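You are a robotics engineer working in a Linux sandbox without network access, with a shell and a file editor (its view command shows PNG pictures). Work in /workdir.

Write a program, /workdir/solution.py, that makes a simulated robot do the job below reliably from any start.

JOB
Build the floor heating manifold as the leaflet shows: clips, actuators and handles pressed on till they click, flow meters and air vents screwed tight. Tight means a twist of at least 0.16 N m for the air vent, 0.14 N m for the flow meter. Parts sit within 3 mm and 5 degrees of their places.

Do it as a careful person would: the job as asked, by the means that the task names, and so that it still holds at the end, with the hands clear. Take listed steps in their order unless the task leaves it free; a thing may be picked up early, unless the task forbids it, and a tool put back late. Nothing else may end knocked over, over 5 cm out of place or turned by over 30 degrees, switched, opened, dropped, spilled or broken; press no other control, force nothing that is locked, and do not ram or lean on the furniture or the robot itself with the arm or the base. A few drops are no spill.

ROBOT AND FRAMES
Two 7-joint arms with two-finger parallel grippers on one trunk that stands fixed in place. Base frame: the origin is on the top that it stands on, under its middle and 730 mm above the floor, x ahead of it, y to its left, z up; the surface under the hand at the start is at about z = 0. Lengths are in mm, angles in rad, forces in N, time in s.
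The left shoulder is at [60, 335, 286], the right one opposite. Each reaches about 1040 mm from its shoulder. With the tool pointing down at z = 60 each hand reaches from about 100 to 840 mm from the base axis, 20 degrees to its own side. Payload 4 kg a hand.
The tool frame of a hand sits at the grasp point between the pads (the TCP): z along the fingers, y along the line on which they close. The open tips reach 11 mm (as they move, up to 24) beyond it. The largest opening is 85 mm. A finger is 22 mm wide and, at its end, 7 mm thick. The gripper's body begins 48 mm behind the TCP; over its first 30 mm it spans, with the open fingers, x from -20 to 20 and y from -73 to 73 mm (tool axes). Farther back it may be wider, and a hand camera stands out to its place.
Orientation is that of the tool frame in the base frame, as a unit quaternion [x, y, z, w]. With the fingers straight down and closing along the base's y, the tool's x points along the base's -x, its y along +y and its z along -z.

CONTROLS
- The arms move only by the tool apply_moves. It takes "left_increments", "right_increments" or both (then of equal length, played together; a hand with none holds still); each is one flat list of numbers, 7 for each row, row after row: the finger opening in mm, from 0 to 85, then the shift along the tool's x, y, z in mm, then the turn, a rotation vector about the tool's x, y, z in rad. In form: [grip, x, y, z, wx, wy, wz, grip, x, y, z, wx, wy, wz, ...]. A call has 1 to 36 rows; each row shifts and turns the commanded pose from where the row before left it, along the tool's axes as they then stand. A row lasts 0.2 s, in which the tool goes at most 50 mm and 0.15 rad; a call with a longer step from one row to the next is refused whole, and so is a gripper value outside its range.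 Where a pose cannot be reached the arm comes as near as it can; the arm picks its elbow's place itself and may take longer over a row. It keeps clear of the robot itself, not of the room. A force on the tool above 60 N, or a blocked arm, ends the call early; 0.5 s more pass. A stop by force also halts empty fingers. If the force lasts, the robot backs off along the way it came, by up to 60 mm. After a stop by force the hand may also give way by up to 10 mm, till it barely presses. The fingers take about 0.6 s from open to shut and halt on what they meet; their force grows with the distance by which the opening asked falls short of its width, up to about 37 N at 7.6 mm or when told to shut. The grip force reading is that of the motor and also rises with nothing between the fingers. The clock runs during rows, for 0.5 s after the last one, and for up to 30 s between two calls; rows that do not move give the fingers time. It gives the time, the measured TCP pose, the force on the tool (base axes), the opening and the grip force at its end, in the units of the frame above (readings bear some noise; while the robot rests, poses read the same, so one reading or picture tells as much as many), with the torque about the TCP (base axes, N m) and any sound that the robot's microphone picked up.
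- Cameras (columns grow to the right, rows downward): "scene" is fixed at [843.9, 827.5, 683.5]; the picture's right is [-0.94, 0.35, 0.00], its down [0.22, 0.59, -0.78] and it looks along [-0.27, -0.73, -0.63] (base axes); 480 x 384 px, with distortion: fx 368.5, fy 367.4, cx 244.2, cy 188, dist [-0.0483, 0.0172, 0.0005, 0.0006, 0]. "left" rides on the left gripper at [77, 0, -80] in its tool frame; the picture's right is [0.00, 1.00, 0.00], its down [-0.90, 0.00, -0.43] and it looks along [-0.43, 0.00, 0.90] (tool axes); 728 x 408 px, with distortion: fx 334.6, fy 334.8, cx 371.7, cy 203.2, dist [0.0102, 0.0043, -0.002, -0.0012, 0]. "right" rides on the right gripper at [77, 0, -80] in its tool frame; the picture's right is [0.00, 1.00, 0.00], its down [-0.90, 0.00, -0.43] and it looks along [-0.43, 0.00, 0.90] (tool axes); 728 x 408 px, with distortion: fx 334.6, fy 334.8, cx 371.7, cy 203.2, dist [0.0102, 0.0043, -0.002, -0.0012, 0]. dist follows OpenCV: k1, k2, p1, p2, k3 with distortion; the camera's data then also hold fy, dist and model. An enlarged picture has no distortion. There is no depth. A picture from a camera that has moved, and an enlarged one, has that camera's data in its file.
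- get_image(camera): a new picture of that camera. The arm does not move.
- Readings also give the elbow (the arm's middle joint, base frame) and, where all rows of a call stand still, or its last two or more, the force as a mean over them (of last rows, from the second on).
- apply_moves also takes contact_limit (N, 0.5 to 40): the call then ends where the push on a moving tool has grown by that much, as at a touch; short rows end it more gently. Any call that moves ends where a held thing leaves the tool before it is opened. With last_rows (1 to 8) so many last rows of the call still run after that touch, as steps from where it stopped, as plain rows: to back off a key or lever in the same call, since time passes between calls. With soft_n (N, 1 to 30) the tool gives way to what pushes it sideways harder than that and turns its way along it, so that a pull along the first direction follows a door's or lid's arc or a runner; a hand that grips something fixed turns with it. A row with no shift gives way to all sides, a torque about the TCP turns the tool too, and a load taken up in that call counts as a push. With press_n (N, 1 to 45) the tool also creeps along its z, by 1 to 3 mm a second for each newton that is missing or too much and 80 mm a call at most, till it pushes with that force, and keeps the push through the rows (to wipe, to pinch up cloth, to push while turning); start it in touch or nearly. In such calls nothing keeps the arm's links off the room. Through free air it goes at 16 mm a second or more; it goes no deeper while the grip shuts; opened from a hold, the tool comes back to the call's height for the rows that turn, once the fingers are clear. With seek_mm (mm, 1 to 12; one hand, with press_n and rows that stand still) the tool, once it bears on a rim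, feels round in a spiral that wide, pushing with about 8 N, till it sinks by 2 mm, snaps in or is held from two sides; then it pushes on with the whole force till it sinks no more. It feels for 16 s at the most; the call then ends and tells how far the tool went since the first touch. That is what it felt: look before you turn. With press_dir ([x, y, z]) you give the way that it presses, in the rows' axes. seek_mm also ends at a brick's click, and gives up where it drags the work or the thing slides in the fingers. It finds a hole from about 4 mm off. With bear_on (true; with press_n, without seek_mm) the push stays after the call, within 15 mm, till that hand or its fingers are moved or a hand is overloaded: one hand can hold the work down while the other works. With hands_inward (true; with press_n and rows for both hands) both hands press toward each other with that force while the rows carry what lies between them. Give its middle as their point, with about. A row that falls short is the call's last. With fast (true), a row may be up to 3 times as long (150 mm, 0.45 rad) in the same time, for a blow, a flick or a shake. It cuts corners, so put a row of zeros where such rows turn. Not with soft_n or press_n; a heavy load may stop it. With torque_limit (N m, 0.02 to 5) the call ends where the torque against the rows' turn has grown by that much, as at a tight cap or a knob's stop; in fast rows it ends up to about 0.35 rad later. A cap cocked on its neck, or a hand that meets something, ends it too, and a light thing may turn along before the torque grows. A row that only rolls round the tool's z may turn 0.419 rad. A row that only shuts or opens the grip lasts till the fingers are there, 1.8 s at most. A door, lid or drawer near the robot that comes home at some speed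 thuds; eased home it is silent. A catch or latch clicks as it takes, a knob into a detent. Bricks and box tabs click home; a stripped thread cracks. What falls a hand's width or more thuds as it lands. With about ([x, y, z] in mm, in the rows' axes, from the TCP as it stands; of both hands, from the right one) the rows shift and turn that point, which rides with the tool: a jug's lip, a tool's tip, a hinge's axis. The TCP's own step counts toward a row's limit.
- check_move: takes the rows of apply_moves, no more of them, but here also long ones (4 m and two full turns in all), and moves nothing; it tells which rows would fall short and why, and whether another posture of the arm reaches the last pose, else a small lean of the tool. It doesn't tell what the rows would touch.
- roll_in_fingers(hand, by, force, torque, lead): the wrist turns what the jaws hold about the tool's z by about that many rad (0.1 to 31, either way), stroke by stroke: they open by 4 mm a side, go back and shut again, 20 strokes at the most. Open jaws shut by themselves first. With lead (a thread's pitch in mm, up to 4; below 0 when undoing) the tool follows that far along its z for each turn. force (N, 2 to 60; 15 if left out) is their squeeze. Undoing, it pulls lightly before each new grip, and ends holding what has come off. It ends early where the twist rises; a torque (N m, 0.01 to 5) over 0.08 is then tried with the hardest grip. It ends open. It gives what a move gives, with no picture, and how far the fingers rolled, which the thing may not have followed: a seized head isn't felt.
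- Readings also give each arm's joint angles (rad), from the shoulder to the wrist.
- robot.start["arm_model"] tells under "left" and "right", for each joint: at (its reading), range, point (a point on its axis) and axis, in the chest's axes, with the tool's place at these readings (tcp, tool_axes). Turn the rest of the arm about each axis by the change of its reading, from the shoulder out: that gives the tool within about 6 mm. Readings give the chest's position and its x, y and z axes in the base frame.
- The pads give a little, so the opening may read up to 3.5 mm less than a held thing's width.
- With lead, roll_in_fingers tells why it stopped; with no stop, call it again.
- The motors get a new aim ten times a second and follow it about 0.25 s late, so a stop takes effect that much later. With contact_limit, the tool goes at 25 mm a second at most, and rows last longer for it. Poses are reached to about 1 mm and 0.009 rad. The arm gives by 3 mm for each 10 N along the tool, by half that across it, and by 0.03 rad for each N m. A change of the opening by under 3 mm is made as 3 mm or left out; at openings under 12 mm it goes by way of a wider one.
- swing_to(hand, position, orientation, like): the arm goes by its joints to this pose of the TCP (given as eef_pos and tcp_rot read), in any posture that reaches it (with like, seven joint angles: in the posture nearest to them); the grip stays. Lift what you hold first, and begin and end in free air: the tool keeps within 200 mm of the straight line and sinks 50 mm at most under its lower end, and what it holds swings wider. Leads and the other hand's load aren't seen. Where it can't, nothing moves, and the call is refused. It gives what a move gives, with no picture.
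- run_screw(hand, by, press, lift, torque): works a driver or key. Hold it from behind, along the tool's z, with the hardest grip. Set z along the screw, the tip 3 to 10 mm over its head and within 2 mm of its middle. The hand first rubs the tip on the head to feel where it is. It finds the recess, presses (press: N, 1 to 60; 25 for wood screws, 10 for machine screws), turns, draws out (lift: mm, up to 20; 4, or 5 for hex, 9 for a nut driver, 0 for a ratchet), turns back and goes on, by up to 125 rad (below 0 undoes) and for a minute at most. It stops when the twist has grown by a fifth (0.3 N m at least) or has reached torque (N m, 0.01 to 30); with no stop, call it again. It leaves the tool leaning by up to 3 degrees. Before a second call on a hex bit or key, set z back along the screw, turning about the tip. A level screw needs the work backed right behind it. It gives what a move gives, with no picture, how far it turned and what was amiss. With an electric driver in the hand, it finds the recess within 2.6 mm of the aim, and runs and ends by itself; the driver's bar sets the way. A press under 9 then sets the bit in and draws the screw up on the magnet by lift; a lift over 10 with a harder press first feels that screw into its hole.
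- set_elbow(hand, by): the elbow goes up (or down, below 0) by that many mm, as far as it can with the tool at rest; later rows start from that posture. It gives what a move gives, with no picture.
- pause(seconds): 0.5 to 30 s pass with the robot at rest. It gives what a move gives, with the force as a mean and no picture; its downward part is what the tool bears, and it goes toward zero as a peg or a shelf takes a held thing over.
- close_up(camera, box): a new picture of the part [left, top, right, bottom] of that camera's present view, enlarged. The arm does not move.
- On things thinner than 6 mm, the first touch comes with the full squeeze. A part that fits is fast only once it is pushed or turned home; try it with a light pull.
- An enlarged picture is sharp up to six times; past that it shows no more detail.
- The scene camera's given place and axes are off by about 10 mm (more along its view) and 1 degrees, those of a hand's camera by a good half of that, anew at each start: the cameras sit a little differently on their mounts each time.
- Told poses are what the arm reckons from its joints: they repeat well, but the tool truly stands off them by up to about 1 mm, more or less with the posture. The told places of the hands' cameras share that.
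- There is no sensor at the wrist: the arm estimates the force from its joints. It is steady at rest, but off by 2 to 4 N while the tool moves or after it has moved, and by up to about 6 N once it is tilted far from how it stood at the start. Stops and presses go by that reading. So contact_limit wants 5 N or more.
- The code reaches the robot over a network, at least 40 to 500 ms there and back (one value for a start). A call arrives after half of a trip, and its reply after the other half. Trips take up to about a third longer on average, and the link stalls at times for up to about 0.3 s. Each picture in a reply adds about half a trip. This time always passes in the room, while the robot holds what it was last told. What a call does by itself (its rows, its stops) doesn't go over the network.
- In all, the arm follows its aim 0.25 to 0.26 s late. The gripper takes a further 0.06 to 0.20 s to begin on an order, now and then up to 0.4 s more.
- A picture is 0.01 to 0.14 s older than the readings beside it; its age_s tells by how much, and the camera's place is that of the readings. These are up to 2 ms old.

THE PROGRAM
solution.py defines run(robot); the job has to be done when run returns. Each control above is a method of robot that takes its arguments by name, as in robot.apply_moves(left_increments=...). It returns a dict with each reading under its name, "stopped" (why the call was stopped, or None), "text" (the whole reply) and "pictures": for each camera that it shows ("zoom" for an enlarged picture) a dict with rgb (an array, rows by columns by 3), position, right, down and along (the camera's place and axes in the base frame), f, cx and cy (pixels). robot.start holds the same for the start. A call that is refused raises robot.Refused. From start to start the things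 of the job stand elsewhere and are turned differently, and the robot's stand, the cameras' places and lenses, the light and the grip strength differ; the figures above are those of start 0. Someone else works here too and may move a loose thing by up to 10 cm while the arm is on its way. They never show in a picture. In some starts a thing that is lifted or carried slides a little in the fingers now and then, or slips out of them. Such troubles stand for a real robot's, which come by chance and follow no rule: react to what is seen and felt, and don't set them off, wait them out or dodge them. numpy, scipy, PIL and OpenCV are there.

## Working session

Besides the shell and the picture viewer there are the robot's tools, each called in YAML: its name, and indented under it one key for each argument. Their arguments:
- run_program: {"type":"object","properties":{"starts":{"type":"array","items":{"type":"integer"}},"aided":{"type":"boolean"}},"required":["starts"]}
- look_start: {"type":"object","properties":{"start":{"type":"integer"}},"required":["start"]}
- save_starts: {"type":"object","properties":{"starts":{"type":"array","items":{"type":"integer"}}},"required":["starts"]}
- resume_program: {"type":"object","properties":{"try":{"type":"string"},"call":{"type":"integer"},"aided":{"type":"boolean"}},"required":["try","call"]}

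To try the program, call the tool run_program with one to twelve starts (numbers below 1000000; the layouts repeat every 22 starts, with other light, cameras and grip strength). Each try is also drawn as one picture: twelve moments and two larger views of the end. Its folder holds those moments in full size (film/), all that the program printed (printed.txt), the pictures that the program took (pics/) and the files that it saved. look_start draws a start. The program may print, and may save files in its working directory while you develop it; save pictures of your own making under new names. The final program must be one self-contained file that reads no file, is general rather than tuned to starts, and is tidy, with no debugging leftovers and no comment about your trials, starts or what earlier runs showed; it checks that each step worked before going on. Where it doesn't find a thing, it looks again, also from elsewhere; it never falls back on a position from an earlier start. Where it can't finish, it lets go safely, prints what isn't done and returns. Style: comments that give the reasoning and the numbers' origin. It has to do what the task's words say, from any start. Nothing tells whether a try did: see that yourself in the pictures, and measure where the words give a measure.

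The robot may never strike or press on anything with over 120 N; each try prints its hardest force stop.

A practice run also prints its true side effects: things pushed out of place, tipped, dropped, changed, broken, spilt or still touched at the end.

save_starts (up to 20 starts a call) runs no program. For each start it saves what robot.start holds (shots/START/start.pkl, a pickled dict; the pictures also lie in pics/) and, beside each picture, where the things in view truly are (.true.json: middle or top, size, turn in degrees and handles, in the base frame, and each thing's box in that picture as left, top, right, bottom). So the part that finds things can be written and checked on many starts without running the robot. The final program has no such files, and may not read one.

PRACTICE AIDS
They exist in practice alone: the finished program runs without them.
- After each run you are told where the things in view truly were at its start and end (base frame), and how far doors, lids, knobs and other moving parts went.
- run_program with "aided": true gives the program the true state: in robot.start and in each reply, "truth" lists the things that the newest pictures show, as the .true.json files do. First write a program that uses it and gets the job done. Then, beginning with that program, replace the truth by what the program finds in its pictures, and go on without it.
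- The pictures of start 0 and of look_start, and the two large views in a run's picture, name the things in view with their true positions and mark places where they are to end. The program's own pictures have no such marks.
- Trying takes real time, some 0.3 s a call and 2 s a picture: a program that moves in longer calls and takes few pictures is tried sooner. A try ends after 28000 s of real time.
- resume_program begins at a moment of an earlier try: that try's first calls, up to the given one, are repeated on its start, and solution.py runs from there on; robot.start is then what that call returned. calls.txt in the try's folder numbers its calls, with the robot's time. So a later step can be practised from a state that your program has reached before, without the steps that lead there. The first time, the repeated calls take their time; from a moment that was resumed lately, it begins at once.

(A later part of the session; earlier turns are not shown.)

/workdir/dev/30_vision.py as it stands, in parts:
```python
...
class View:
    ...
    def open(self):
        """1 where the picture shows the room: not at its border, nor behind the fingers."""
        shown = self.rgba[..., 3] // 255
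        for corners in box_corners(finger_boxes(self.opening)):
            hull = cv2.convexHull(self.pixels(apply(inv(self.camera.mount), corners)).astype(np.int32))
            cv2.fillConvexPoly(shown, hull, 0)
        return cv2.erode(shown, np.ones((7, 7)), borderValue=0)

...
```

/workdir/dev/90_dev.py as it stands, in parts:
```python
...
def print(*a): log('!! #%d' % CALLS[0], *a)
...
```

```bash
cd /workdir; cat dev/30_vision.py
```

```text
# ---------------------------------------------------------------------------------------------
# Seeing.  A part is found in two stages: poses are tried at random till its surface falls on
# pixels of its colours in every view, then its outline is fitted to the edges in those views.
# ---------------------------------------------------------------------------------------------

class Camera:
    """A hand's camera: where it sits on the tool, and how it renders the mat's brown."""

    TOLD = pose((77, 0, -80), np.array([[0, 1, 0], [-0.9033, 0, -0.429], [-0.429, 0, 0.9033]]).T)

    def __init__(self):
        self.mount = self.TOLD.copy()
        self.mat = np.array([0.22, -0.2, 4.2])


def ramp(x, zero, one):
    return np.clip((x - zero) / (one - zero), 0, 1)


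def sample(image, pixels):
    flat = pixels.reshape(-1, 1, 2).astype(np.float32)
    parts = [cv2.remap(image, flat[i:i + 32000], None, cv2.INTER_LINEAR, borderMode=cv2.BORDER_REPLICATE)
             for i in range(0, len(flat), 32000)]
    return np.concatenate(parts).reshape(pixels.shape[:-1] + image.shape[2:])


COLOURS = ('red', 'blue', 'brass', 'grey', 'dark', 'white', 'glass')


def distance_to(mask):
    return cv2.distanceTransform(1 - mask.astype(np.uint8), cv2.DIST_L2, 3).clip(0, 1000)


class View:
    """One picture of a hand's camera, rid of its distortion."""

    def __init__(self, picture, camera, tcp, opening, distance=None):
        # The camera's axes are told more finely than the tool's, so they give the tool's turn too.
        axes = np.array([picture['right'], picture['down'], picture['along']]).T
        self.tool = pose(tcp, Rotation.from_matrix(axes @ Camera.TOLD[:3, :3].T).as_matrix())
        self.camera, self.opening = camera, opening
        self.f, self.centre = picture['f'], np.array([picture['cx'], picture['cy']])
        self.rgba = cv2.cvtColor(picture['rgb'], cv2.COLOR_RGB2RGBA)
        if 'dist' in picture:
            lenses = [np.array([[self.f, 0, picture['cx']], [0, fy, picture['cy']], [0, 0, 1]]) for fy in (picture['fy'], self.f)]
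            self.rgba = cv2.undistort(self.rgba, lenses[0], np.array(picture['dist']), None, lenses[1])
        self.scale = self.f / (distance or max(self.pose[2, 3] - 30, 80))  # pixels for a mm on what it shows, at most

    def forget(self):
        """Drops what was worked out from the picture, to free memory or after a new calibration."""
        for name in ('log', 'open', 'colours', 'misses', 'edges'):
            vars(self).pop(name, None)

    @property
    def pose(self):
        return self.tool @ self.camera.mount

    def pixels(self, in_camera):
        return self.centre + self.f * in_camera[..., :2] / np.maximum(in_camera[..., 2:], 1)

    def project(self, points):
        return self.pixels(apply(inv(self.pose), points))

    def sees(self, points):
        return sample(self.open, self.project(points)) > 0

    def open(self):
        """1 where the picture shows the room: not at its border, nor behind the fingers."""
        shown = self.rgba[..., 3] // 255
        for corners in box_corners(finger_boxes(self.opening)):
            hull = cv2.convexHull(self.pixels(apply(inv(self.camera.mount), corners)).astype(np.int32))
            cv2.fillConvexPoly(shown, hull, 0)
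        return cv2.erode(shown, np.ones((7, 7)), borderValue=0)

    def log(self):
        return np.log(cv2.GaussianBlur(self.rgba[..., :3].astype(np.float32), (0, 0), 0.8) + 15)

    def tints(self):
        """Redness, blueness and brightness as logarithms, in which shade changes only the last."""
        r, g, b = cv2.split(np.log(np.exp(self.log) - 11))
        return np.dstack([r - g, b - g, (r + g + b) / 3])

    def colours(self):
        """How much each pixel looks like each of COLOURS, from 0 to 255, judged against the mat."""
        a, b, y = cv2.split(self.tints() - self.camera.mat.astype(np.float32))
        # Grey things are cooler than the mat and the wood; shade is a little warmer than light.
        grey = ramp(b - a - 0.22 * np.minimum(y, 0), 0.11, 0.24) * ramp(b - a, 0.85, 0.65) * ramp(a, 0.2, 0.08)
        brass = ramp(b, -0.2, -0.38) * ramp(a - 0.3 * y + 0.2 * b, 0.45, 0.25)
        brass = cv2.morphologyEx(brass, cv2.MORPH_CLOSE, np.ones((2 * int(4 * self.scale) + 1,) * 2))  # over the glints
        likeness = (ramp(a + 0.3 * b, 0.12, 0.35), ramp(b - a, 0.55, 0.8), brass, grey, grey * ramp(y, 0.2, -0.1),
                    grey * ramp(y, 0.1, 0.4), grey * ramp(y, -0.25, 0.05))
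        return np.array([(255 * image).astype(np.uint8) for image in likeness])

    def misses(self):
        """For each colour, by how many pixels each pixel misses the rim of a patch of it.

        A miss to the inside counts less, since patches run together.  It is -1 where the picture can't
        tell: where it is hidden, and on expanses of that colour wider than any part, such as the floor.
        """
        maps = []
        for colour in self.colours:
            patches = (cv2.medianBlur((colour > 127).astype(np.uint8), 3) & self.open) > 0
            inside = distance_to(~patches & (self.open > 0))
            expanse = patches & (distance_to(patches & (inside > 34 * self.scale)) < 37 * self.scale)
            miss = np.where(patches, 0.4 * inside, distance_to(patches & ~expanse))
            maps.append(np.where(expanse | (self.open == 0), -1, miss))
        return np.array(maps, np.float16)

    def edges(self):
        """For eight directions, how surely an edge that runs that way passes within a mm or two."""
        gx, gy = (cv2.Sobel(self.log, -1, *order, scale=0.25) for order in ((1, 0), (0, 1)))
        xx, xy, yy = (gx * gx).sum(2), (gx * gy).sum(2), (gy * gy).sum(2)
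        runs, strength = np.arctan2(2 * xy, xx - yy) + np.pi, (xx + yy) / (xx + yy + (0.1 / max(self.scale, 1) ** 0.5) ** 2)
        near = np.ones((2 * int(self.scale + 0.5) + 1,) * 2)
        return np.array([cv2.GaussianBlur(cv2.dilate(strength * ramp(np.cos(runs - k * np.pi / 4), 0.4, 0.9), near), (0, 0), self.scale)
                         for k in range(8)], np.float16)


def outline(shape, C, spacing):
    """Points on the visible edges between the colours of a shape whose pose in a camera's frame is C.

    Gives them in the shape's frame, spacing mm apart, with their outward normals in the picture, the
    colour within, and whether the room lies beyond.
    """
    in_camera = apply(C, shape.corners)
    colours = np.array([COLOURS.index(c) if c else -1 for c in shape.colours] + [-1])
    drawn = (colours[:-1] >= 0) & (np.minimum.reduceat(in_camera[:, 2], shape.first_corner[:-1]) > 40)
    if not drawn.any():
        return None
    depth = in_camera[:, 2].clip(40).mean()
    corners, found = depth * in_camera[:, :2] / in_camera[:, 2:].clip(40), []
    for k in np.flatnonzero(drawn):
        first = shape.first_corner[k]
        a = first + cv2.convexHull(corners[first:shape.first_corner[k + 1]].astype(np.float32), returnPoints=False)[:, 0]
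        b = np.roll(a, -1)
        sides = corners[b] - corners[a]
        lengths = np.linalg.norm(sides, axis=1)
        along = np.arange(spacing / 2, lengths.sum(), spacing)
        i = np.searchsorted(np.cumsum(lengths), along)
        left = ((np.cumsum(lengths)[i] - along) / lengths[i])[:, None]
        found.append((shape.corners[a[i]] * left + shape.corners[b[i]] * (1 - left),
                      sides[i, ::-1] * [1, -1] / lengths[i, None], np.full(len(i), k)))
    points, normals, solids = map(np.concatenate, zip(*found))
    q, back = apply(C, points), inv(C)
    within, beyond = (shape.cast(back[:3, 3], (q + d * np.pad(normals, ((0, 0), (0, 1)))) @ back[:3, :3].T)[1] for d in (-0.4, 0.9))
    keep = (within == solids) & (colours[beyond] != colours[solids])
    return [a[keep] for a in (points, normals, colours[solids], beyond < 0)]


@functools.lru_cache(None)
def sketches(kind, sights=300):
    """A part's outline as seen from all round: sight lines, and for each points, tangents and colours."""
    z = np.linspace(-1, 1, 2 * sights + 1)[1::2]
    a = np.arange(sights) * np.pi * (3 - np.sqrt(5))
    lines, drawn = np.column_stack([np.sqrt(1 - z * z) * np.cos(a), np.sqrt(1 - z * z) * np.sin(a), z]), []
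    for line in lines:
        C = shift(z=300) @ tip_onto(line, Z) @ shift(*-kind.shape.middle)
        points, normals, colours, _ = outline(kind.shape, C, min(kind.shape.radius / 12, 5))
        i = np.linspace(0, len(points) - 1, 36 if kind in LOOSE else 100).astype(int)
        drawn.append((points[i], (normals[i, ::-1] * [-1, 1]) @ C[:2, :3], colours[i]))
    points, tangents, colours = map(np.array, zip(*drawn))
    return lines.astype(np.float32), points.astype(np.float32), tangents.astype(np.float32), colours


def edge_strength(view, points, tangents):
    """For bits of line in the camera's frame: how well edges bear them out, whether they show, and where."""
    runs = tangents[..., :2] * points[..., 2:] - points[..., :2] * tangents[..., 2:]
    way = np.round(np.arctan2(runs[..., 1], runs[..., 0]) * (8 / np.pi)).astype(int) % 8
    u, v = np.moveaxis((view.pixels(points) + 0.5).clip(0, np.array(view.open.shape[::-1]) - 1).astype(int), -1, 0)
    return view.edges[way, v, u].astype(np.float32), view.open[v, u], (v, u)


def mismatch(kind, poses, views, reach):
    """For each pose, how badly the part's outline misses its colours, and the edges; both from 0 to 1."""
    lines, points, tangents, colours = sketches(kind)
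    total = np.zeros((2, len(poses)))
    for view in views:
        C = (inv(view.pose) @ poses).astype(np.float32)
        R, t = C[:, :3, :3].transpose(0, 2, 1), C[:, None, :3, 3]
        sight = ((kind.shape.middle.astype(np.float32) @ R + t[:, 0])[:, None] @ C[:, :3, :3])[:, 0]
        i = (sight @ lines.T).argmax(1)
        q = points[i] @ R + t
        strength, shown, (v, u) = edge_strength(view, q, tangents[i] @ R)
        miss = view.misses[colours[i], v, u].astype(np.float32)
        total[0] += np.where(miss < 0, 0.3, np.minimum(miss * q[..., 2] / view.f / reach, 1)).mean(1)
        total[1] += np.where(shown, 1 - strength, 0.6).mean(1)
    return total / len(views)


def edge_offsets(view, pixels, normals, within, apart, spread):
    """How far along its normal each point is from the likeliest edge, and how good that edge is.

    A good edge is strong and near, and has the part's colour on its inner side and, where the part
    stands apart from the room, not on its outer side.
    """
    steps = np.arange(-int(2.5 * spread) - 3, int(2.5 * spread) + 4)
    line = pixels[:, None] + steps[:, None] * normals[:, None]
    profile = sum(sample(view.log, line + t * normals[:, None, ::-1] * [1, -1]) for t in (-1.2, 0, 1.2)) / 3
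    slope = np.linalg.norm(profile[:, 2:] - profile[:, :-2], axis=2)
    before, here, after = slope[:, :-2], slope[:, 1:-1], slope[:, 2:]
    offsets = steps[2:-2] + np.clip(0.5 * (before - after) / np.minimum(before - 2 * here + after, -1e-6), -1, 1)
    own = np.zeros(line.shape[:2])
    for colour in set(within):
        own[within == colour] = sample(view.colours[colour], line[within == colour]) / 255
    worth = ((here >= before) & (here > after)) * here ** 2 / (here ** 2 + 0.06 ** 2) * (0.3 + 0.7 * own[:, :-4])
    worth *= np.exp(-0.5 * (offsets / spread) ** 2)
    worth *= 1 - 0.5 * own[:, 4:] * apart[:, None]
    best = np.arange(len(pixels)), worth.argmax(1)
    return offsets[best], worth[best]


ANY_POSE = np.array([20, 20, 20, 0.5, 0.5, 0.5])
LEVEL = np.array([20, 20, 0.3, 0.003, 0.003, 0.5])


def fit(thing, views, spreads=(2.5, 1.8, 1.2, 0.8, 0.6, 0.5), doubt=ANY_POSE, others=(), calibrate=False):
    """Moves a thing till its outline lies on the pictures' edges; gives the share of it that does.

    Edges are looked for within each of the spreads (mm) in turn.  doubt says how far the given pose
    may be off along and about the base's axes; others may hide the thing.  With calibrate, the
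    camera's mount is fitted too.  Each view may also be off by the 0.3 mm of the arm's reckoning.
    """
    shape, moved, slips = thing.kind.shape, np.zeros(12 + 2 * len(views)), np.zeros((len(views), 2))
    prior = 1 / np.concatenate([doubt, np.array([10, 10, 10, 0.02, 0.02, 0.02]) * (1 if calibrate else 1e-5),
                                np.full(slips.size, 0.3)]) ** 2
    share = 0.0
    for spread in spreads:
        rows, errors, weights, worths = [], [], [], []
        for k, view in enumerate(views):
            eye = view.pose @ shift(*slips[k])
            C = inv(eye) @ thing.T
            scale = view.f / max(apply(C, shape.middle)[2], 20)
            edges = outline(shape, C, np.clip(shape.radius / 18, 3 / scale, 10 / scale))
            if edges is None:
                continue
            points, normals, within, apart = edges
            P, q = apply(thing.T, points), apply(C, points)
            pixels = view.pixels(q)
            shown = sample(view.open, pixels) > 0
            for other in others:
                back = inv(other.T)
                shown &= other.kind.shape.cast(apply(back, eye[:3, 3]), (P - eye[:3, 3]) @ back[:3, :3].T)[0] > 0.99
            offsets, worth = edge_offsets(view, pixels, normals, within, apart, max(0.9, spread * scale))
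            across = np.column_stack([normals, -(normals * q[:, :2]).sum(1) / q[:, 2]])
            in_base = across @ eye[:3, :3].T
            row = np.zeros((len(P), len(moved)))
            row[:, :12] = np.hstack([in_base, np.cross(P - thing.middle, in_base), -across, -np.cross(q, across)])
            row[:, 12 + 2 * k:14 + 2 * k] = -across[:, :2]
            rows.append(row[shown])
            errors.append((offsets * q[:, 2] / view.f)[shown])
            weights.append((worth / max(spread, 0.9 / scale) ** 2)[shown])
            worths.append(worth[shown])
        if sum(map(len, rows)) < 12:
            return 0.0
        A, b, w = np.vstack(rows), np.concatenate(errors), np.concatenate(weights)
        step = np.zeros(len(moved))
        for _ in range(3):
            robust = w / (1 + ((b - A @ step) / (0.3 + spread / 2)) ** 2)
            step = np.linalg.solve(A.T @ (A * robust[:, None]) + np.diag(prior), A.T @ (robust * b) - prior * moved)
        moved += step
        middle = shift(*thing.middle)
        thing.T = middle @ nudge(step) @ inv(middle) @ thing.T
        slips += step[12:].reshape(-1, 2)
        if calibrate:
            views[0].camera.mount = views[0].camera.mount @ nudge(step[6:12])
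        share = np.concatenate(worths).mean()
    return share


def level_poses(points, yaws):
    poses = np.tile(np.eye(4), (len(yaws), 1, 1))
    poses[:, :3, :3], poses[:, :3, 3] = Rotation.from_rotvec(np.outer(yaws, Z)).as_matrix(), points
    return poses


def on_level(view, pixels, z):
    """Where the sight lines through those pixels meet the height z."""
    rays = np.column_stack([(pixels - view.centre) / view.f, np.ones(len(pixels))]) @ view.pose[:3, :3].T
    return view.pose[:3, 3] + rays * (z - view.pose[2, 3]) / np.minimum(rays[:, 2:], -0.05)


def find_plate(view):
    """The plate, by its red and blue stripes, each brighter in its colour than both its flanks."""
    a, b, _ = cv2.split(view.tints())
    warmth = cv2.GaussianBlur(a - b, (0, 0), 1.0)
    lines = np.array([[(x, y + flank, 0) for x in np.linspace(-92, 92, 17)] for y in BAR_Y.values() for flank in (0, -15, 15)])

    def contrast(poses):
        pixels = view.project(lines.reshape(-1, 3) @ poses[:, :3, :3].transpose(0, 2, 1) + poses[:, None, :3, 3])
        w = sample(warmth, pixels).reshape(len(poses), 6, -1)
        shown = sample(view.open, pixels).reshape(len(poses), 6, -1)[:, ::3]
        both = np.stack([w[:, 0] - w[:, 1:3].max(1), w[:, 4:].min(1) - w[:, 3]], axis=1).clip(-0.2, 0.5) * shown
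        both[..., [0, -1]] *= -1  # the stripes end at 80 mm from the middle
        return both.mean(2).min(1)

    rows, columns = np.nonzero((warmth - cv2.blur(warmth, (31, 31)) < -0.3)[::3, ::3] & (view.open[::3, ::3] > 0))
    if not len(rows):
        return None
    rng = np.random.default_rng(0)
    blue = on_level(view, 3.0 * np.column_stack([columns, rows]), PLATE_TOP)
    poses = level_poses(blue[rng.integers(len(blue), size=20000)], rng.uniform(-np.pi, np.pi, 20000)) @ shift(y=-BAR_Y['blue'])
    for size in (6, 4, 2, 1):
        best = poses[np.argsort(-contrast(poses))[:30]]
        steps = level_poses(rng.normal(0, size, (40, 3)) * [2, 1, 0], rng.normal(0, size / 100, 40))
        poses = np.concatenate([best, (best[:, None] @ steps).reshape(-1, 4, 4)])
    scores = contrast(poses)
    return Thing(PLATE, poses[scores.argmax()]) if scores.max() > 0.2 else None


def learn_mat(views, plate):
    """Takes the mat's colour from either side of the plate; the median passes over the parts there."""
    points = apply(plate.T, [(s * x, y, MAT_TOP - PLATE_TOP) for s in (-1, 1) for x in range(180, 380, 12) for y in range(-200, 80, 12)])
    views[0].camera.mat = np.median(np.vstack([sample(v.tints(), v.project(points))[v.sees(points)] for v in views]), axis=0)
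    for view in views:
        view.forget()


def calibrate(views, plates):
    """Fits a camera's mount from views of the plate with the hand turned different ways.

    plates are what each view shows by itself.  They differ by the mount's sideways error, which
    turns with the hand; once that is out, the edges give the rest.
    """
    camera = views[0].camera
    A = np.vstack([np.hstack([np.eye(2), -view.tool[:2, :2]]) for view in views])
    x, y, forward, sideways = np.linalg.lstsq(A, np.concatenate([p.T[:2, 3] for p in plates]), rcond=None)[0]
    camera.mount = shift(forward, sideways) @ camera.mount
    plate = Thing(PLATE, pose((x, y, PLATE_TOP), plates[0].T[:3, :3]))
    learn_mat(views, plate)
    share = fit(plate, views, (5, 4, 3, 3, 2, 2, 1.5, 1, 0.8, 0.6, 0.5), LEVEL, calibrate=True)
    learn_mat(views, plate)
    return plate, share
```

```bash
cd /workdir; for s in 11 12; do echo "--- $s"; grep -v "swing\|update" runs/020_start$s/log.txt | cut -c1-230 | sed -n 4,26p; done; echo; grep -i "bar" runs/019_start*/log.txt | grep "!!" | cut -c1-170 | head -20
```

```text
--- 11
survey [454.4  68.2   0. ] 90.0 ['flow bar[ -28.6 -128.1   52.1] t0 q0.53', 'return bar[ -28.7 -194.3   52.1] t0 q0.50', 'leaflet[-105.2  233.4  132. ] t0 q0.00'] 
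  clip[-439.2 -237.    15.7] t91 q0.68; clip[-468.7 -137.3   15.2] t90 q0.66; clip[-313.7  -96.9   24. ] t90 q0.64; clip[-386.9 -103.3   24. ] t90 q0.57; flow meter[356.1  69.6  26.3] t96 q0.78; flow meter[377.6 -38.1  26.3] t96 q
  take r actuator[-265.7   52.4   34. ] t90 q0.71 w38/54 c0.9 lean 45 z 42.8
   #59 see actuator q0.85 [-0.2  1.   0.4] [ 0.   0.  -0.1]
   #62 apply r {} [-255.    54.2   43. ] F [2.  1.2 1.9] Mz -0.11 w 37.8 
  put [-272.4   44.4   50.8] lean -45 tilt 0
   #66 hand actuator q0.53 [-0.8 -0.   2.1] [-0.   7.7  0.1]
   #66 hand actuator q0.43 [-5.  -0.2  2.8] [ 0.1  3.4 -0.1]
   #66 hand actuator q0.06 [ 1.5  0.3 -0.8] [-0.1 -8.8  0.1]
   #66 hand actuator q0.44 [4.3 0.3 0.9] [-0.1  3.8  0.2]
   #68 apply r {'contact_limit': 5} [-269.5   45.8   51.7] F [1.2 0.3 2.2] Mz 0.02 w 37.8 STOP
== #70 bar red (cpu 45, pics 27, 459 s, sim 194)
  take r flow bar[ -28.6 -128.1   52.1] t0 q0.53 w30/60 c3.1 lean 17 z 54.8
   #73 see flow bar q0.61 [-0.3  0.6  0.1] [ 0.   0.1 -0. ]
   #75 apply r {} [ -28.6 -126.6   56. ] F [1.  1.  1.6] Mz 0.09 w 35.8 
   #77 apply r {'contact_limit': 15} [-28.3 -94.7  93.5] F [ 2.3  0.3 -6.1] Mz 0.04 w 29.4 
   DROP at 6 [-28.3 -94.7  93.5]
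   #79 apply r {'contact_limit': 15} [-27.3 -75.5  88.7] F [1.7 2.3 1.3] Mz -0.13 w 23.0 STOP
!! #79 flow bar: the flow bar has shifted in the fingers
   #80 apply r {'contact_limit': 8} [-27.  -76.   88.4] F [-0.1  1.1  1.1] Mz -0.02 w 23.0 STOP
== #83 bar red (cpu 45, pics 28, 545 s, sim 221)
   #91 find_bar flow bar[-29.1 -89.8  49.8] t10 q0.57 [-10.3  -0.   -0. ]
  take r flow bar[-29.1 -89.8  49.8] t10 q0.57 w30/52 c1.1 lean 0 z 45.7
--- 12
survey [453.5 -31.6   0. ] 90.0 ['flow bar[ -28.7 -128.    51.9] t0 q0.53', 'return bar[ -29.  -194.4   51.8] t0 q0.50', 'leaflet[  3.1 264.1 132. ] t0 q0.00'] 
  clip[-459.2 -119.5   15.1] t88 q0.69; clip[-264.5 -114.5   29. ] t0 q0.62; clip[-467.6 -221.5    6.9] t89 q0.62; clip[-325.7 -148.6   24. ] t90 q0.59; flow meter[244.2  27.7  26.3] t96 q0.75; flow meter[358.3 -94.8  26.3] t96 q0
  take r actuator[-266.   -53.8   34. ] t89 q0.74 w38/48 c4.6 lean -28 z 51.8
   #59 see actuator q0.82 [0.8 0.7 0.2] [-0.1  0.  -0.3]
   #61 apply r {} [-253.8  -50.1   51.6] F [ 1.6 -1.7  2.1] Mz 0.11 w 37.3 
  put [-313.1   -6.9   50.6] lean 64 tilt 0
   #66 hand actuator q0.82 [ 0.3 -0.4  0.4] [-0.  -0.9 -0. ]
   #66 hand actuator q0.82 [ 3.8 -0.4 -1.3] [-0. -1. -0.]
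   #66 hand actuator q0.80 [ 7.4 -0.4 -2.9] [-0. -1. -0.]
   #66 hand actuator q0.82 [-4.2 -0.4  2.4] [-0.  -0.9 -0. ]
   #68 apply r {'contact_limit': 5} [-313.7   -7.4   51.4] F [ 2.1 -1.8  3.9] Mz 0.31 w 37.3 STOP
  take r actuator[-198.6   28.3   34. ] t90 q0.72 w38/54 c1.2 lean -29 z 51.1
   #82 see actuator q0.72 [ 0.9 -0.8  0.1] [-0.   0.1  0.3]
   #84 apply r {} [-194.9   20.    52.7] F [ 0.4 -0.4  1. ] Mz 0.00 w 37.3 
  put [-396.5   44.4   47.2] lean 60 tilt 0
   #87 hand actuator q0.78 [-0.  -0.4  0.2] [ 0.2 -0.7  0.4]
   #87 hand actuator q0.78 [ 3.4 -0.4 -1.7] [ 0.2 -0.8  0.4]
   #87 hand actuator q0.77 [ 6.7 -0.4 -3.5] [ 0.1 -0.9  0.3]
   #87 hand actuator q0.78 [-4.3 -0.4  2.7] [ 0.2 -0.7  0.4]
   #89 apply r {'contact_limit': 5} [-398.2   44.7   49.1] F [ 1.8 -0.9  5.5] Mz 0.00 w 37.3 STOP
== #91 bar red (cpu 46, pics 32, 609 s, sim 256)
  take r flow bar[ -28.7 -128.    51.9] t0 q0.53 w30/60 c3.1 lean -17 z 54.7
   #94 see flow bar q0.58 [0.4 1.  0. ] [-0.   0.1  0.1]

runs/019_start0/log.txt:!! #53 flow bar: the flow bar slipped out of the fingers
runs/019_start0/log.txt:!! #71 flow bar: the hand met something on its way down to the flow bar
runs/019_start0/log.txt:!! #81 flow bar: the hand met something on its way down to the flow bar
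runs/019_start0/log.txt:!! #91 flow bar: the hand met something on its way down to the flow bar
runs/019_start1/log.txt:!! #105 clip at -110 mm on the flow bar: the clip does not click
runs/019_start1/log.txt:!! #127 clip at -110 mm on the flow bar: the clip does not click
runs/019_start1/log.txt:!! #136 clip at -110 mm on the flow bar: the clip is not where it was
runs/019_start1/log.txt:!! #160 clip at -110 mm on the flow bar: the clip does not click
runs/019_start1/log.txt:!! #160 GAVE UP clip at -110 mm on the flow bar: gave up
runs/019_start1/log.txt:!! #183 clip at 110 mm on the flow bar: the clip does not click
runs/019_start1/log.txt:!! #192 clip at 110 mm on the flow bar: the clip is not where it was
runs/019_start1/log.txt:!! #281 clip at 110 mm on the return bar: the clip is not where it was
runs/019_start1/log.txt:!! #471 flow meter at -25 mm on the flow bar: the flow meter does not find its seat
runs/019_start1/log.txt:!! #551 flow meter at -75 mm on the flow bar: the flow meter does not find its seat
runs/019_start1/log.txt:!! #571 flow meter at -75 mm on the flow bar: the flow meter does not find its seat
runs/019_start3/log.txt:!! #93 clip at -110 mm on the flow bar: the clip does not click
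runs/019_start3/log.txt:!! #115 clip at -110 mm on the flow bar: the clip does not click
runs/019_start3/log.txt:!! #137 clip at -110 mm on the flow bar: the clip does not click
runs/019_start3/log.txt:!! #161 clip at -110 mm on the flow bar: the clip does not click
runs/019_start3/log.txt:!! #161 GAVE UP clip at -110 mm on the flow bar: gave up
```

```bash
cd /workdir; for s in 10 13 19; do echo "--- $s"; grep -v "swing\|update" runs/020_start$s/log.txt | cut -c1-200 | sed -n 4,40p | grep -v "^   #.* see "; done; sed -n 1,3p runs/020_start11/calls.txt | cut -c1-300
```

```text
--- 10
survey [454.  -31.9   0. ] 90.0 ['flow bar[ -28.5 -128.1   52. ] t0 q0.59', 'return bar[ -28.6 -194.3   52. ] t0 q0.51', 'leaflet[ -4.7 227.6 132. ] t0 q0.00'] 
  clip[-339.6 -234.6   23.4] t90 q0.66; clip[-364.3 -113.9   29. ] t0 q0.63; clip[-308.4 -173.6   24. ] t90 q0.62; clip[-312.6  -85.5   24. ] t90 q0.54; flow meter[ 388.7 -101.4   26.3] t96 q0.79; flo
  take r actuator[-215.5   22.7   34. ] t90 q0.72 w38/54 c1.2 lean -29 z 51.1
   #61 apply r {} [-211.2   16.3   53.1] F [1.1 1.5 0.1] Mz 0.02 w 37.7 
  put [-303.5   64.4   47.2] lean 60 tilt 0
   #64 hand actuator q0.63 [-0.1  0.   0. ] [ 0.2 -0.9  0.3]
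   #64 hand actuator q0.63 [ 3.3  0.  -1.9] [ 0.2 -1.   0.3]
   #64 hand actuator q0.62 [ 6.7  0.  -3.9] [ 0.2 -1.   0.3]
   #64 hand actuator q0.63 [-4.3  0.   2.4] [ 0.2 -0.9  0.3]
   #66 apply r {'contact_limit': 5} [-301.8   65.3   47.9] F [5.9 2.1 2.7] Mz -0.79 w 37.7 STOP
== #68 bar red (cpu 43, pics 27, 415 s, sim 185)
  take r flow bar[ -28.5 -128.1   52. ] t0 q0.59 w30/60 c3.1 lean -17 z 54.8
   #73 apply r {} [ -27.5 -126.6   55.4] F [ 1.5 -1.3  2.6] Mz 0.00 w 35.5 
   #75 apply r {'contact_limit': 15} [ -28.  -110.7   93. ] F [ 4.  -0.3 -5. ] Mz 0.06 w 29.5 
   DROP at 3 [ -28.  -110.7   93. ]
   #77 apply r {'contact_limit': 15} [ -27.5 -110.8  107.5] F [ 2.7 -0.2  4.4] Mz -0.02 w 0.0 STOP
!! #77 flow bar: the flow bar slipped out of the fingers
   #78 apply r {} [ -27.4 -109.8  115.9] F [ 0.6 -0.1 -2.2] Mz -0.01 w 0.0 stopped in row 2 (right hand): the held thing left the tool; the commanded pose is now the measured one
== #78 bar red (cpu 44, pics 28, 480 s, sim 210)
   #87 find_bar flow bar[ -28.7 -136.2   56.3] t61 q0.55 [61.2 -0.1  0.1]
!! #87 flow bar: there is no way to take the flow bar
== #88 bar red (cpu 47, pics 32, 531 s, sim 231)
   #97 find_bar flow bar[ -28.6 -136.2   56. ] t61 q0.52 [61.8 -0.1  0.1]
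!! #97 flow bar: there is no way to take the flow bar
== #98 bar red (cpu 49, pics 36, 597 s, sim 257)
   #107 find_bar flow bar[ -28.7 -136.2   56.1] t62 q0.53 [62.  -0.1  0. ]
!! #107 flow bar: there is no way to take the flow bar
!! #107 GAVE UP flow bar: gave up
== end #109 cpu 51 pics 40 {'apply_moves': 439, 'sim': 286, 'get_image': 55, 'close_up': 4} 381 MB
--- 13
survey [454.  -31.9   0. ] 90.0 ['flow bar[ -28.7 -128.    52. ] t0 q0.55', 'return bar[ -28.8 -194.4   52.1] t0 q0.50', 'leaflet[ 20.  235.3 132. ] t0 q0.00'] 
  clip[-461.5 -104.7   17.7] t90 q0.73; clip[-304.4 -223.7   24. ] t89 q0.65; clip[-265.1 -114.4   29. ] t0 q0.63; clip[-389.7 -116.9   24. ] t90 q0.60; flow meter[352.   25.7  26.3] t96 q0.75; flow m
  take r actuator[-263.6   93.6   34. ] t90 q0.69 w38/54 c0.9 lean 50 z 41.3
   #61 apply r {} [-275.    95.4   41.9] F [-0.1 -1.9  4.9] Mz 0.08 w 37.6 
  put [-327.1   21.9   50.7] lean -40 tilt 0
   #64 hand actuator q0.62 [-0.6 -0.1  1.7] [-0.1  6.   0.1]
   #64 hand actuator q0.58 [-2.3 -0.1 -2.7] [ 0.   1.4 -0. ]
   #64 hand actuator q0.26 [ 2.1 -0.2  0.6] [ 0.1 -3.8 -0.1]
   #64 hand actuator q0.20 [ 0.5 -0.  -0.5] [ 0.   1.7 -0. ]
   #66 apply r {'contact_limit': 5} [-330.4   22.8   52.3] F [-0.4 -1.3  2.3] Mz 0.05 w 37.6 STOP
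  take r actuator[-218.9    5.6   34. ] t90 q0.73 w38/54 c1.0 lean -35 z 46.6
   #84 apply r {} [-229.9   12.2   46.5] F [ 0.8 -0.8  3.4] Mz 0.09 w 37.6 
  put [-412.2   43.3   50.8] lean 55 tilt 0
   #88 hand actuator q0.77 [-0.1 -0.1  0.7] [ 0.2 -0.7  0.3]
   #88 hand actuator q0.78 [ 3.1 -0.1 -1.5] [ 0.2 -0.9  0.2]
   #88 hand actuator q0.77 [ 6.2 -0.1 -3.6] [ 0.1 -1.1  0.1]
   #88 hand actuator q0.78 [-4.1 -0.1  3.4] [ 0.2 -0.6  0.3]
   #90 apply r {'contact_limit': 5} [-411.7   43.4   52.6] F [ 1.1 -1.1  2.3] Mz 0.32 w 37.6 STOP
== #92 bar red (cpu 52, pics 32, 639 s, sim 263)
  take r flow bar[ -28.7 -128.    52. ] t0 q0.55 w30/60 c3.1 lean -17 z 54.8
   #97 apply r {} [ -28.1 -127.4   54.5] F [-1.7 -0.7  1.2] Mz 0.10 w 35.6 
   #99 apply r {'contact_limit': 15} [-28.9 -63.8  90.5] F [ 0.  -1.  -6.1] Mz -0.06 w 30.0 
   DROP at 12 [-28.9 -63.8  90.5]
   #101 apply r {'contact_limit': 15} [-28.4  17.3  87.7] F [-0.8 -1.   0.6] Mz 0.12 w 30.0 STOP
!! #101 flow bar: a move was stopped: stopped in row 19 (right hand): the force on the tool changed by as much as was asked; the commanded pose now lies on the row's line, as far along as the tool got
   #102 apply r {'contact_limit': 8} [-28.2  16.5  71.1] F [-2.1 -1.8  2.1] Mz 0.34 w 30.0 STOP
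== #105 bar red (cpu 53, pics 33, 770 s, sim 298)
   #113 find_bar flow bar[-23.7 -12.8  35.9] t88 q0.50 [88.8 -0.1  0.5]
!! #113 flow bar: there is no way to take the flow bar
== #114 bar red (cpu 55, pics 37, 809 s, sim 320)
   #123 find_bar flow bar[-23.6 -12.7  35.2] t89 q0.54 [89.4 -0.2  0.5]
!! #123 flow bar: there is no way to take the flow bar
== #124 bar red (cpu 57, pics 41, 843 s, sim 346)
   #132 find_bar flow bar[-23.9 -12.7  36.1] t89 q0.55 [89.6 -0.   0.5]
--- 19
survey [453.5  67.9   0. ] 90.0 ['flow bar[ -28.6 -128.1   51.9] t0 q0.54', 'return bar[ -28.7 -194.1   51.8] t0 q0.51', 'leaflet[-86.3 248.  132. ] t0 q0.00'] 
  clip[-415.5 -114.8   29. ] t0 q0.64; clip[-461.8 -230.8   17.4] t78 q0.62; clip[-293.4 -234.7   20.3] t70 q0.61; clip[-268.4 -131.7   24. ] t89 q0.54; flow meter[280.1  19.3  26.3] t96 q0.81; flow m
  take l flow meter[192.4 -77.3  26.3] t96 q0.79 w25/41 c2.5 lean -14 z 49.5
   #61 apply l {} [204.4 -92.1  50. ] F [-1.   2.1  3. ] Mz -0.09 w 24.4 
  put [264.9 -98.3  50.2] lean 0 tilt 96
   #64 hand flow meter q0.77 [-2.2  0.1  3.2] [ 0.  -3.1  0.4]
   #64 hand flow meter q0.78 [-2.7  0.1 -0.2] [ 0.  -3.7  0.5]
   #64 hand flow meter q0.43 [ 1.8  0.  -2.7] [ 0.  -1.4 -0. ]
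   #64 hand flow meter q0.69 [1.2 0.1 3.4] [0.1 1.6 0.4]
   #66 apply l {'contact_limit': 5} [265.6 -98.6  53.6] F [-0.4  0.6  1.6] Mz -0.11 w 24.4 
== #68 bar red (cpu 52, pics 27, 432 s, sim 180)
  take l flow bar[ -28.6 -128.1   51.9] t0 q0.54 w30/60 c3.1 lean 17 z 54.7
   #74 apply l {} [ -28.7 -126.9   56.3] F [-1.6  0.4  2.3] Mz -0.19 w 36.1 
   #76 apply l {'contact_limit': 15} [-26.9  25.8  92.4] F [ 8.5  2.5 -6.4] Mz 0.69 w 29.9 
   DROP at 30 [-26.9  25.8  92.4]
   #78 apply l {'contact_limit': 15} [-27.5  47.8  91.5] F [-0.7  0.5  0.4] Mz -0.09 w 29.9 
   #80 hand flow bar q0.23 [-1.   0.3 -1. ] [ 0.  -5.6  0.3]
   #80 hand flow bar q0.33 [-2.4  0.3  3.8] [-0.  -3.1  0.2]
   #80 hand flow bar q0.45 [-0.8  0.4  1.7] [ 0.1 -1.4  0. ]
   #80 hand flow bar q0.17 [ 1.8 -0.  -0.6] [0.  3.1 0.1]
   #82 apply l {'contact_limit': 8} [-27.7  48.3  76.9] F [-0.6  0.6 -2.3] Mz -0.20 w 29.9 STOP
== #87 bar blue (cpu 53, pics 30, 545 s, sim 217)
  take l return bar[ -28.7 -194.1   51.8] t0 q0.51 w30/52 c0.5 lean 0 z 47.8
   #92 apply l {} [ -28.1 -192.8   49.3] F [-1.3  2.5  1.2] Mz -0.12 w 29.7 
   #94 apply l {'contact_limit': 15} [ -28.4 -158.6   89.6] F [-3.3  0.7  1.2] Mz -0.29 w 28.1 STOP
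!! #94 return bar: a move was stopped: stopped in row 12 (left hand): the force on the tool changed by as much as was asked; the commanded pose now lies on the row's line, as far along as the tool got
   #95 apply l {'contact_limit': 8} [ -28.4 -158.6   89.6] F [-3.5  1.   2.4] Mz -0.28 w 28.1 STOP
== #98 bar blue (cpu 54, pics 31, 605 s, sim 237)
   #106 find_bar return bar[ -27.7 -159.6   53.2] t40 q0.55 [-40.9  -0.1  -0.1]
  take l return bar[ -27.7 -159.6   53.2] t40 q0.55 w30/82 c2.4 lean -8 z 49.4
   #111 apply l {} [ -28.4 -162.2   52.7] F [-1.3  1.1  3.5] Mz -0.19 w 31.3 
   #113 apply l {'contact_limit': 15} [-28.1 -48.3  86.4] F [ 0.2 -0.6 -5.8] Mz -0.26 w 29.7 
1 1.1 s apply_moves
2 2.3 s apply_moves
3 6.1 s apply_moves
```

```bash
cd /workdir; for s in 11 12; do echo "--- $s"; grep -v "swing\|update\| hand \| see " runs/020_start$s/log.txt | cut -c1-200 | tail -n 16; done; grep -v "swing\|update" runs/019_start0/log.txt | sed -n 3,16p | cut -c1-220; grep -n "opening\|wider one" start0/*.txt 2>/dev/null | head -3; python3 - <<'E'
import re
t=open('/workdir/runs/020_start11/calls.txt').read().split('\n')
print('\n'.join(t[94:104]))
E
```

```text
--- 11
!! #97 flow bar: a move fell short
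   #98 apply r {'contact_limit': 8} [-28.9 -90.3  46.6] F [ 1.  -1.7 -0.2] Mz -0.08 w 33.3 STOP
== #101 bar red (cpu 48, pics 33, 657 s, sim 263)
   #109 find_bar flow bar[-29.1 -89.8  49.8] t9 q0.58 [-9.9 -0.1 -0.1]
  take r flow bar[-29.1 -89.8  49.8] t9 q0.58 w30/52 c1.1 lean 0 z 45.8
   #113 apply r {} [-27.8 -90.2  45.8] F [-1.3 -0.6  0.6] Mz 0.00 w 33.3 
!! #114 flow bar: a move fell short
   #115 apply r {'contact_limit': 8} [-27.8 -90.   46.6] F [ 0.8 -1.6  0.3] Mz -0.04 w 33.3 STOP
== #118 bar red (cpu 51, pics 38, 750 s, sim 306)
   #126 find_bar flow bar[-29.1 -89.7  49.6] t9 q0.58 [-9.8 -0.1 -0.1]
  take r flow bar[-29.1 -89.7  49.6] t9 q0.58 w30/52 c1.1 lean 0 z 45.6
   #130 apply r {} [-28.5 -90.3  46.2] F [ 3.6 -0.5 -0.3] Mz 0.05 w 33.3 
!! #131 flow bar: a move fell short
!! #131 GAVE UP flow bar: gave up
   #132 apply r {'contact_limit': 8} [-29.3 -88.6  47.3] F [ 0.7 -2.2 -0.7] Mz -0.04 w 33.3 STOP
== end #136 cpu 54 pics 43 {'apply_moves': 618, 'sim': 354, 'get_image': 51, 'close_up': 9} 382 MB
--- 12
   #118 apply r {} [-28.7 -90.9  46.7] F [-2.  -1.9  2.2] Mz -0.09 w 33.7 
!! #119 flow bar: a move fell short
   #120 apply r {'contact_limit': 8} [-29.3 -90.1  47.8] F [-2.6 -2.3 -0.8] Mz -0.17 w 32.7 STOP
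== #123 bar red (cpu 50, pics 38, 762 s, sim 320)
   #135 find_bar flow bar[-29.1 -89.4  50.1] t10 q0.53 [-10.3  -0.    0. ]
  take r flow bar[-29.1 -89.4  50.1] t10 q0.53 w30/52 c1.2 lean 0 z 46.0
   #139 apply r {} [-28.9 -90.   47.5] F [-4.8 -1.4  4.5] Mz -0.27 w 33.7 
!! #140 flow bar: a move fell short
   #141 apply r {'contact_limit': 8} [-29.6 -89.8  51. ] F [-4.1 -2.4 -0.6] Mz -0.13 w 32.7 STOP
== #144 bar red (cpu 52, pics 43, 846 s, sim 366)
   #153 find_bar flow bar[-28.6 -89.5  49.9] t9 q0.55 [-9.4  0.1  0. ]
  take r flow bar[-28.6 -89.5  49.9] t9 q0.55 w30/52 c1.1 lean 0 z 45.8
   #157 apply r {} [-29.5 -90.2  46.9] F [-2.5 -0.3  2.8] Mz -0.05 w 33.3 
!! #158 flow bar: a move fell short
!! #158 GAVE UP flow bar: gave up
   #159 apply r {'contact_limit': 8} [-29.9 -90.1  48.2] F [-1.5 -2.   0.2] Mz 0.01 w 32.7 STOP
== #45 bar red (cpu 34, pics 19, 298 s, sim 126)
  take l flow bar[ -28.5 -128.2   51.9] t0 q0.56 w30/48 c0.0 lean 0 z 61.9
   #48 see flow bar q0.60 [-0.6 -0.2  0.2] [ 0.1 -0.  -0. ]
   #51 apply l {} [ -28.7 -128.    63.1] F [0.7 0.3 2.7] Mz 0.03 w 30.0 
   #52 apply l {} [ -28.2 -127.8  107.5] F [-0.7  1.8 -1.1] Mz -0.08 w 0.0 stopped in row 4 (left hand): the held thing left the tool; the commanded pose is now the measured one
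!! #53 flow bar: the flow bar slipped out of the fingers
== #61 bar red (cpu 41, pics 23, 378 s, sim 158)
  take l flow bar[ -28.4 -130.    55. ] t15 q0.61 w30/48 c0.0 lean -15 z 64.7
   #70 see flow bar q0.53 [ 0.4 -0.1  0. ] [ 0.1 -0.   0. ]
   #71 apply l {'contact_limit': 8} [ -28.1 -133.5   71.4] F [-0.5  1.   3. ] Mz 0.03 w 48.5 STOP
!! #71 flow bar: the hand met something on its way down to the flow bar
== #72 bar red (cpu 42, pics 27, 443 s, sim 190)
  take l flow bar[ -28.3 -130.    55.1] t15 q0.60 w30/48 c0.0 lean -15 z 64.8
   #80 see flow bar q0.54 [ 0.2 -0.2 -0. ] [0.  0.  0.1]
95 250.6 s apply_moves
96 252.0 s apply_moves
97 254.6 s apply_moves
98 259.1 s apply_moves
99 260.3 s apply_moves
100 262.4 s apply_moves
101 263.4 s apply_moves
102 267.4 s apply_moves
103 267.7 s get_image
104 271.8 s apply_moves
```

```bash
cd /workdir; cat > solution.py <<'E'
import numpy as np
def run(robot):
    s = robot.start
    def show(r):
        print({k: r[k] for k in r if k.startswith('right') or k in ('stopped',)})
    show(s)
    for i in range(5):
        r = robot.apply_moves(right_increments=[0, 0, 0, -5, 0, 0, 0] * 2); show(r)
    r = robot.apply_moves(right_increments=[0, 0, 0, 0, 0, 0, 0] * 2); show(r)
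    robot.get_image(camera='right'); robot.close_up(camera='scene', box=[140, 60, 340, 220])
    r = robot.roll_in_fingers(hand='left', by=1.0, force=20, torque=0.25, lead=1.5)
    print(list(r), r['text'][-300:], repr(r.get('fingers rolled')))
E
```

```text
(no output)
```

resume_program:
  try: "020_start11"
  call: 96
  aided: true

```text
start 11: the program ran to its end; ended at 264 s after 9 calls; force stops 0; side effects: mf bar red is still touched; picture: runs/021_start11/film.png
truly, at the start (base frame, mm): flow bar middle [582.0, 40.0, 52.0], turned 90.0 degrees; dial thermometer middle [642.0, 383.0, 36.0], turned 90.0 degrees; return bar middle [648.0, 40.0, 52.0], turned 90.0 degrees; dial thermometer middle [642.0, 313.0, 36.0], turned 90.0 degrees; saddle clip middle [552.0, -245.0, 24.0], turned 146.0 degrees; saddle clip middle [692.0, -370.0, 17.0], turned -51.0 degrees; saddle clip middle [558.0, -318.0, 24.0], turned -179.0 degrees; saddle clip middle [592.0, -400.0, 17.0], turned -79.0 degrees; flow meter middle [386.0, 470.0, 21.0], turned 124.0 degrees; flow meter middle [385.0, 423.0, 26.0], turned 49.0 degrees; flow meter middle [261.0, 347.0, 11.0], turned 161.0 degrees; flow meter middle [492.0, 445.0, 26.0], turned 136.0 degrees; air vent middle [528.0, 328.0, 30.0], turned -140.0 degrees; air vent middle [534.0, 391.0, 30.0], turned 119.0 degrees; loop actuator middle [500.0, -354.0, 34.0], turned -180.0 degrees; loop actuator middle [484.0, -269.0, 34.0], turned 170.0 degrees
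truly, at the end (base frame, mm): flow bar middle [543.0, 40.0, 51.0], turned 90.0 degrees; dial thermometer middle [642.0, 382.0, 36.0], turned 90.0 degrees; return bar middle [647.0, 40.0, 52.0], turned 90.0 degrees; dial thermometer middle [641.0, 312.0, 36.0], turned 90.0 degrees; saddle clip middle [551.0, -246.0, 24.0], turned 146.0 degrees; saddle clip middle [691.0, -370.0, 17.0], turned -50.0 degrees; saddle clip middle [557.0, -319.0, 24.0], turned -179.0 degrees; saddle clip middle [591.0, -401.0, 17.0], turned -78.0 degrees; flow meter middle [385.0, 470.0, 21.0], turned 126.0 degrees; flow meter middle [384.0, 423.0, 26.0], turned 50.0 degrees; flow meter middle [261.0, 347.0, 11.0], turned 161.0 degrees; flow meter middle [491.0, 444.0, 26.0], turned 136.0 degrees; air vent middle [528.0, 327.0, 30.0], turned -140.0 degrees; air vent middle [534.0, 391.0, 30.0], turned 119.0 degrees; loop actuator middle [499.0, -354.0, 34.0], turned 180.0 degrees; loop actuator middle [483.0, -270.0, 34.0], turned 171.0 degrees
p_rot': [0.706, 0.708, 0.0, 0.002], 'right_contact_force': [19.1, 11.6, -27.7], 'right_ft_torque': [0.2, -1.04, 0.04], 'right_opening': 33.3, 'right_grasp_force': 43.2, 'right_joint angles': [0.518, 0.984, -0.284, 1.175, 0.284, 1.018, 0.742], 'right_elbow': [366.1, -162.1, 519.8], "right joints allow a turn about the tool's z of": [4.538, -2.618]}
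{'stopped': 'stopped in row 2 (right hand): the arm was blocked; the commanded pose is now the measured one', 'right_eef_pos': [543.9, 39.1, 46.5], 'right_tcp_rot': [0.708, 0.706, 0.006, 0.013], 'right_contact_force': [0.6, -2.9, -0.2], 'right_ft_torque': [0.14, -0.86, -0.06], 'right_opening': 33.3, 'right_grasp_force': 42.2, 'right_joint angles': [0.532, 0.974, -0.271, 1.199, 0.295, 0.993, 0.721], 'right_elbow': [362.1, -158.9, 524.2], "right joints allow a turn about the tool's z of": [4.538, -2.618]}
{'stopped': None, 'right_eef_pos': [543.9, 39.1, 46.5], 'right_tcp_rot': [0.707, 0.707, 0.005, 0.012], 'right_contact_force': [6.3, 1.4, -17.9], 'right_ft_torque': [0.22, -1.03, -0.01], 'right_opening': 33.3, 'right_grasp_force': 42.0, 'right_joint angles': [0.532, 0.974, -0.271, 1.199, 0.295, 0.995, 0.721], 'right_elbow': [362.1, -158.9, 524.2], "right joints allow a turn about the tool's z of": [4.538, -2.618]}
{'stopped': None, 'right_eef_pos': [543.8, 39.1, 46.6], 'right_tcp_rot': [0.707, 0.707, 0.005, 0.012], 'right_contact_force': [6.3, 1.5, -17.8], 'right_mean force': [6.27, 1.28, -17.84], 'right_ft_torque': [0.06, -1.02, -0.09], 'right_opening': 33.3, 'right_grasp_force': 42.6, 'right_joint angles': [0.532, 0.974, -0.271, 1.197, 0.295, 0.995, 0.721], 'right_elbow': [362.1, -158.9, 524.2], "right joints allow a turn about the tool's z of": [4.538, -2.618]}
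['stopped', 'text', 'clock', 'left_eef_pos', 'left_tcp_rot', 'left_contact_force', 'left_mean force', 'left_ft_torque', 'left_opening', 'left_grasp_force', 'left_joint angles', 'left_elbow', 'right_eef_pos', 'right_tcp_rot', 'right_contact_force', 'right_mean force', 'right_ft_torque', 'right_opening', 'right_grasp_force', 'right_joint angles', 'right_elbow', 'chest position', 'chest axes', 'stops so far', 'fingers rolled', 'strokes', 'truth', 'pictures'] t_joint angles: [0.532, 0.974, -0.271, 1.196, 0.295, 0.997, 0.723]
right_elbow: [362.1, -158.9, 524.2]
chest position: [-0.1, 0.0, 286.0]
chest axes: [[1.0, 0.0, -0.0003], [0.0, 1.0, 0.0], [0.0003, 0.0, 1.0]]
stops so far: 1
fingers rolled: 0.0
strokes: 0
stopped: the jaws are shut, and hold nothing 0.0
```

```bash
cd /workdir; ls runs/021_start11 runs/021_start11/pics; cut -c1-260 runs/021_start11/printed.txt | head -8
```

```text
runs/021_start11:
calls.txt
film
film.png
pics
printed.txt
solution.py

runs/021_start11/pics:
129_right.json
129_right.png
130_zoom.json
130_zoom.png
{'stopped': None, 'right_eef_pos': [544.8, 39.5, 46.0], 'right_tcp_rot': [0.707, 0.707, 0.01, 0.009], 'right_contact_force': [0.8, -1.4, 0.1], 'right_mean force': [0.29, -0.09, 0.35], 'right_ft_torque': [-0.07, -1.06, -0.07], 'right_opening': 33.3, 'right_gras
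{'stopped': None, 'right_eef_pos': [544.8, 39.5, 46.1], 'right_tcp_rot': [0.707, 0.707, 0.01, 0.01], 'right_contact_force': [5.9, 2.3, -15.4], 'right_ft_torque': [0.09, -1.23, -0.03], 'right_opening': 33.3, 'right_grasp_force': 42.2, 'right_joint angles': [0.5
{'stopped': None, 'right_eef_pos': [544.6, 39.5, 46.3], 'right_tcp_rot': [0.707, 0.708, 0.005, 0.006], 'right_contact_force': [12.0, 6.6, -24.2], 'right_ft_torque': [0.07, -1.15, 0.04], 'right_opening': 33.3, 'right_grasp_force': 42.8, 'right_joint angles': [0
{'stopped': None, 'right_eef_pos': [544.4, 39.5, 46.5], 'right_tcp_rot': [0.706, 0.708, 0.0, 0.002], 'right_contact_force': [19.1, 11.6, -27.7], 'right_ft_torque': [0.2, -1.04, 0.04], 'right_opening': 33.3, 'right_grasp_force': 43.2, 'right_joint angles': [0.5
{'stopped': 'stopped in row 2 (right hand): the arm was blocked; the commanded pose is now the measured one', 'right_eef_pos': [543.9, 39.1, 46.5], 'right_tcp_rot': [0.708, 0.706, 0.006, 0.013], 'right_contact_force': [0.6, -2.9, -0.2], 'right_ft_torque': [0.1
{'stopped': None, 'right_eef_pos': [543.9, 39.1, 46.5], 'right_tcp_rot': [0.707, 0.707, 0.005, 0.012], 'right_contact_force': [6.3, 1.4, -17.9], 'right_ft_torque': [0.22, -1.03, -0.01], 'right_opening': 33.3, 'right_grasp_force': 42.0, 'right_joint angles': [0
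{'stopped': None, 'right_eef_pos': [543.8, 39.1, 46.6], 'right_tcp_rot': [0.707, 0.707, 0.005, 0.012], 'right_contact_force': [6.3, 1.5, -17.8], 'right_mean force': [6.27, 1.28, -17.84], 'right_ft_torque': [0.06, -1.02, -0.09], 'right_opening': 33.3, 'right_gr
['stopped', 'text', 'clock', 'left_eef_pos', 'left_tcp_rot', 'left_contact_force', 'left_mean force', 'left_ft_torque', 'left_opening', 'left_grasp_force', 'left_joint angles', 'left_elbow', 'right_eef_pos', 'right_tcp_rot', 'right_contact_force', 'right_mean 
```

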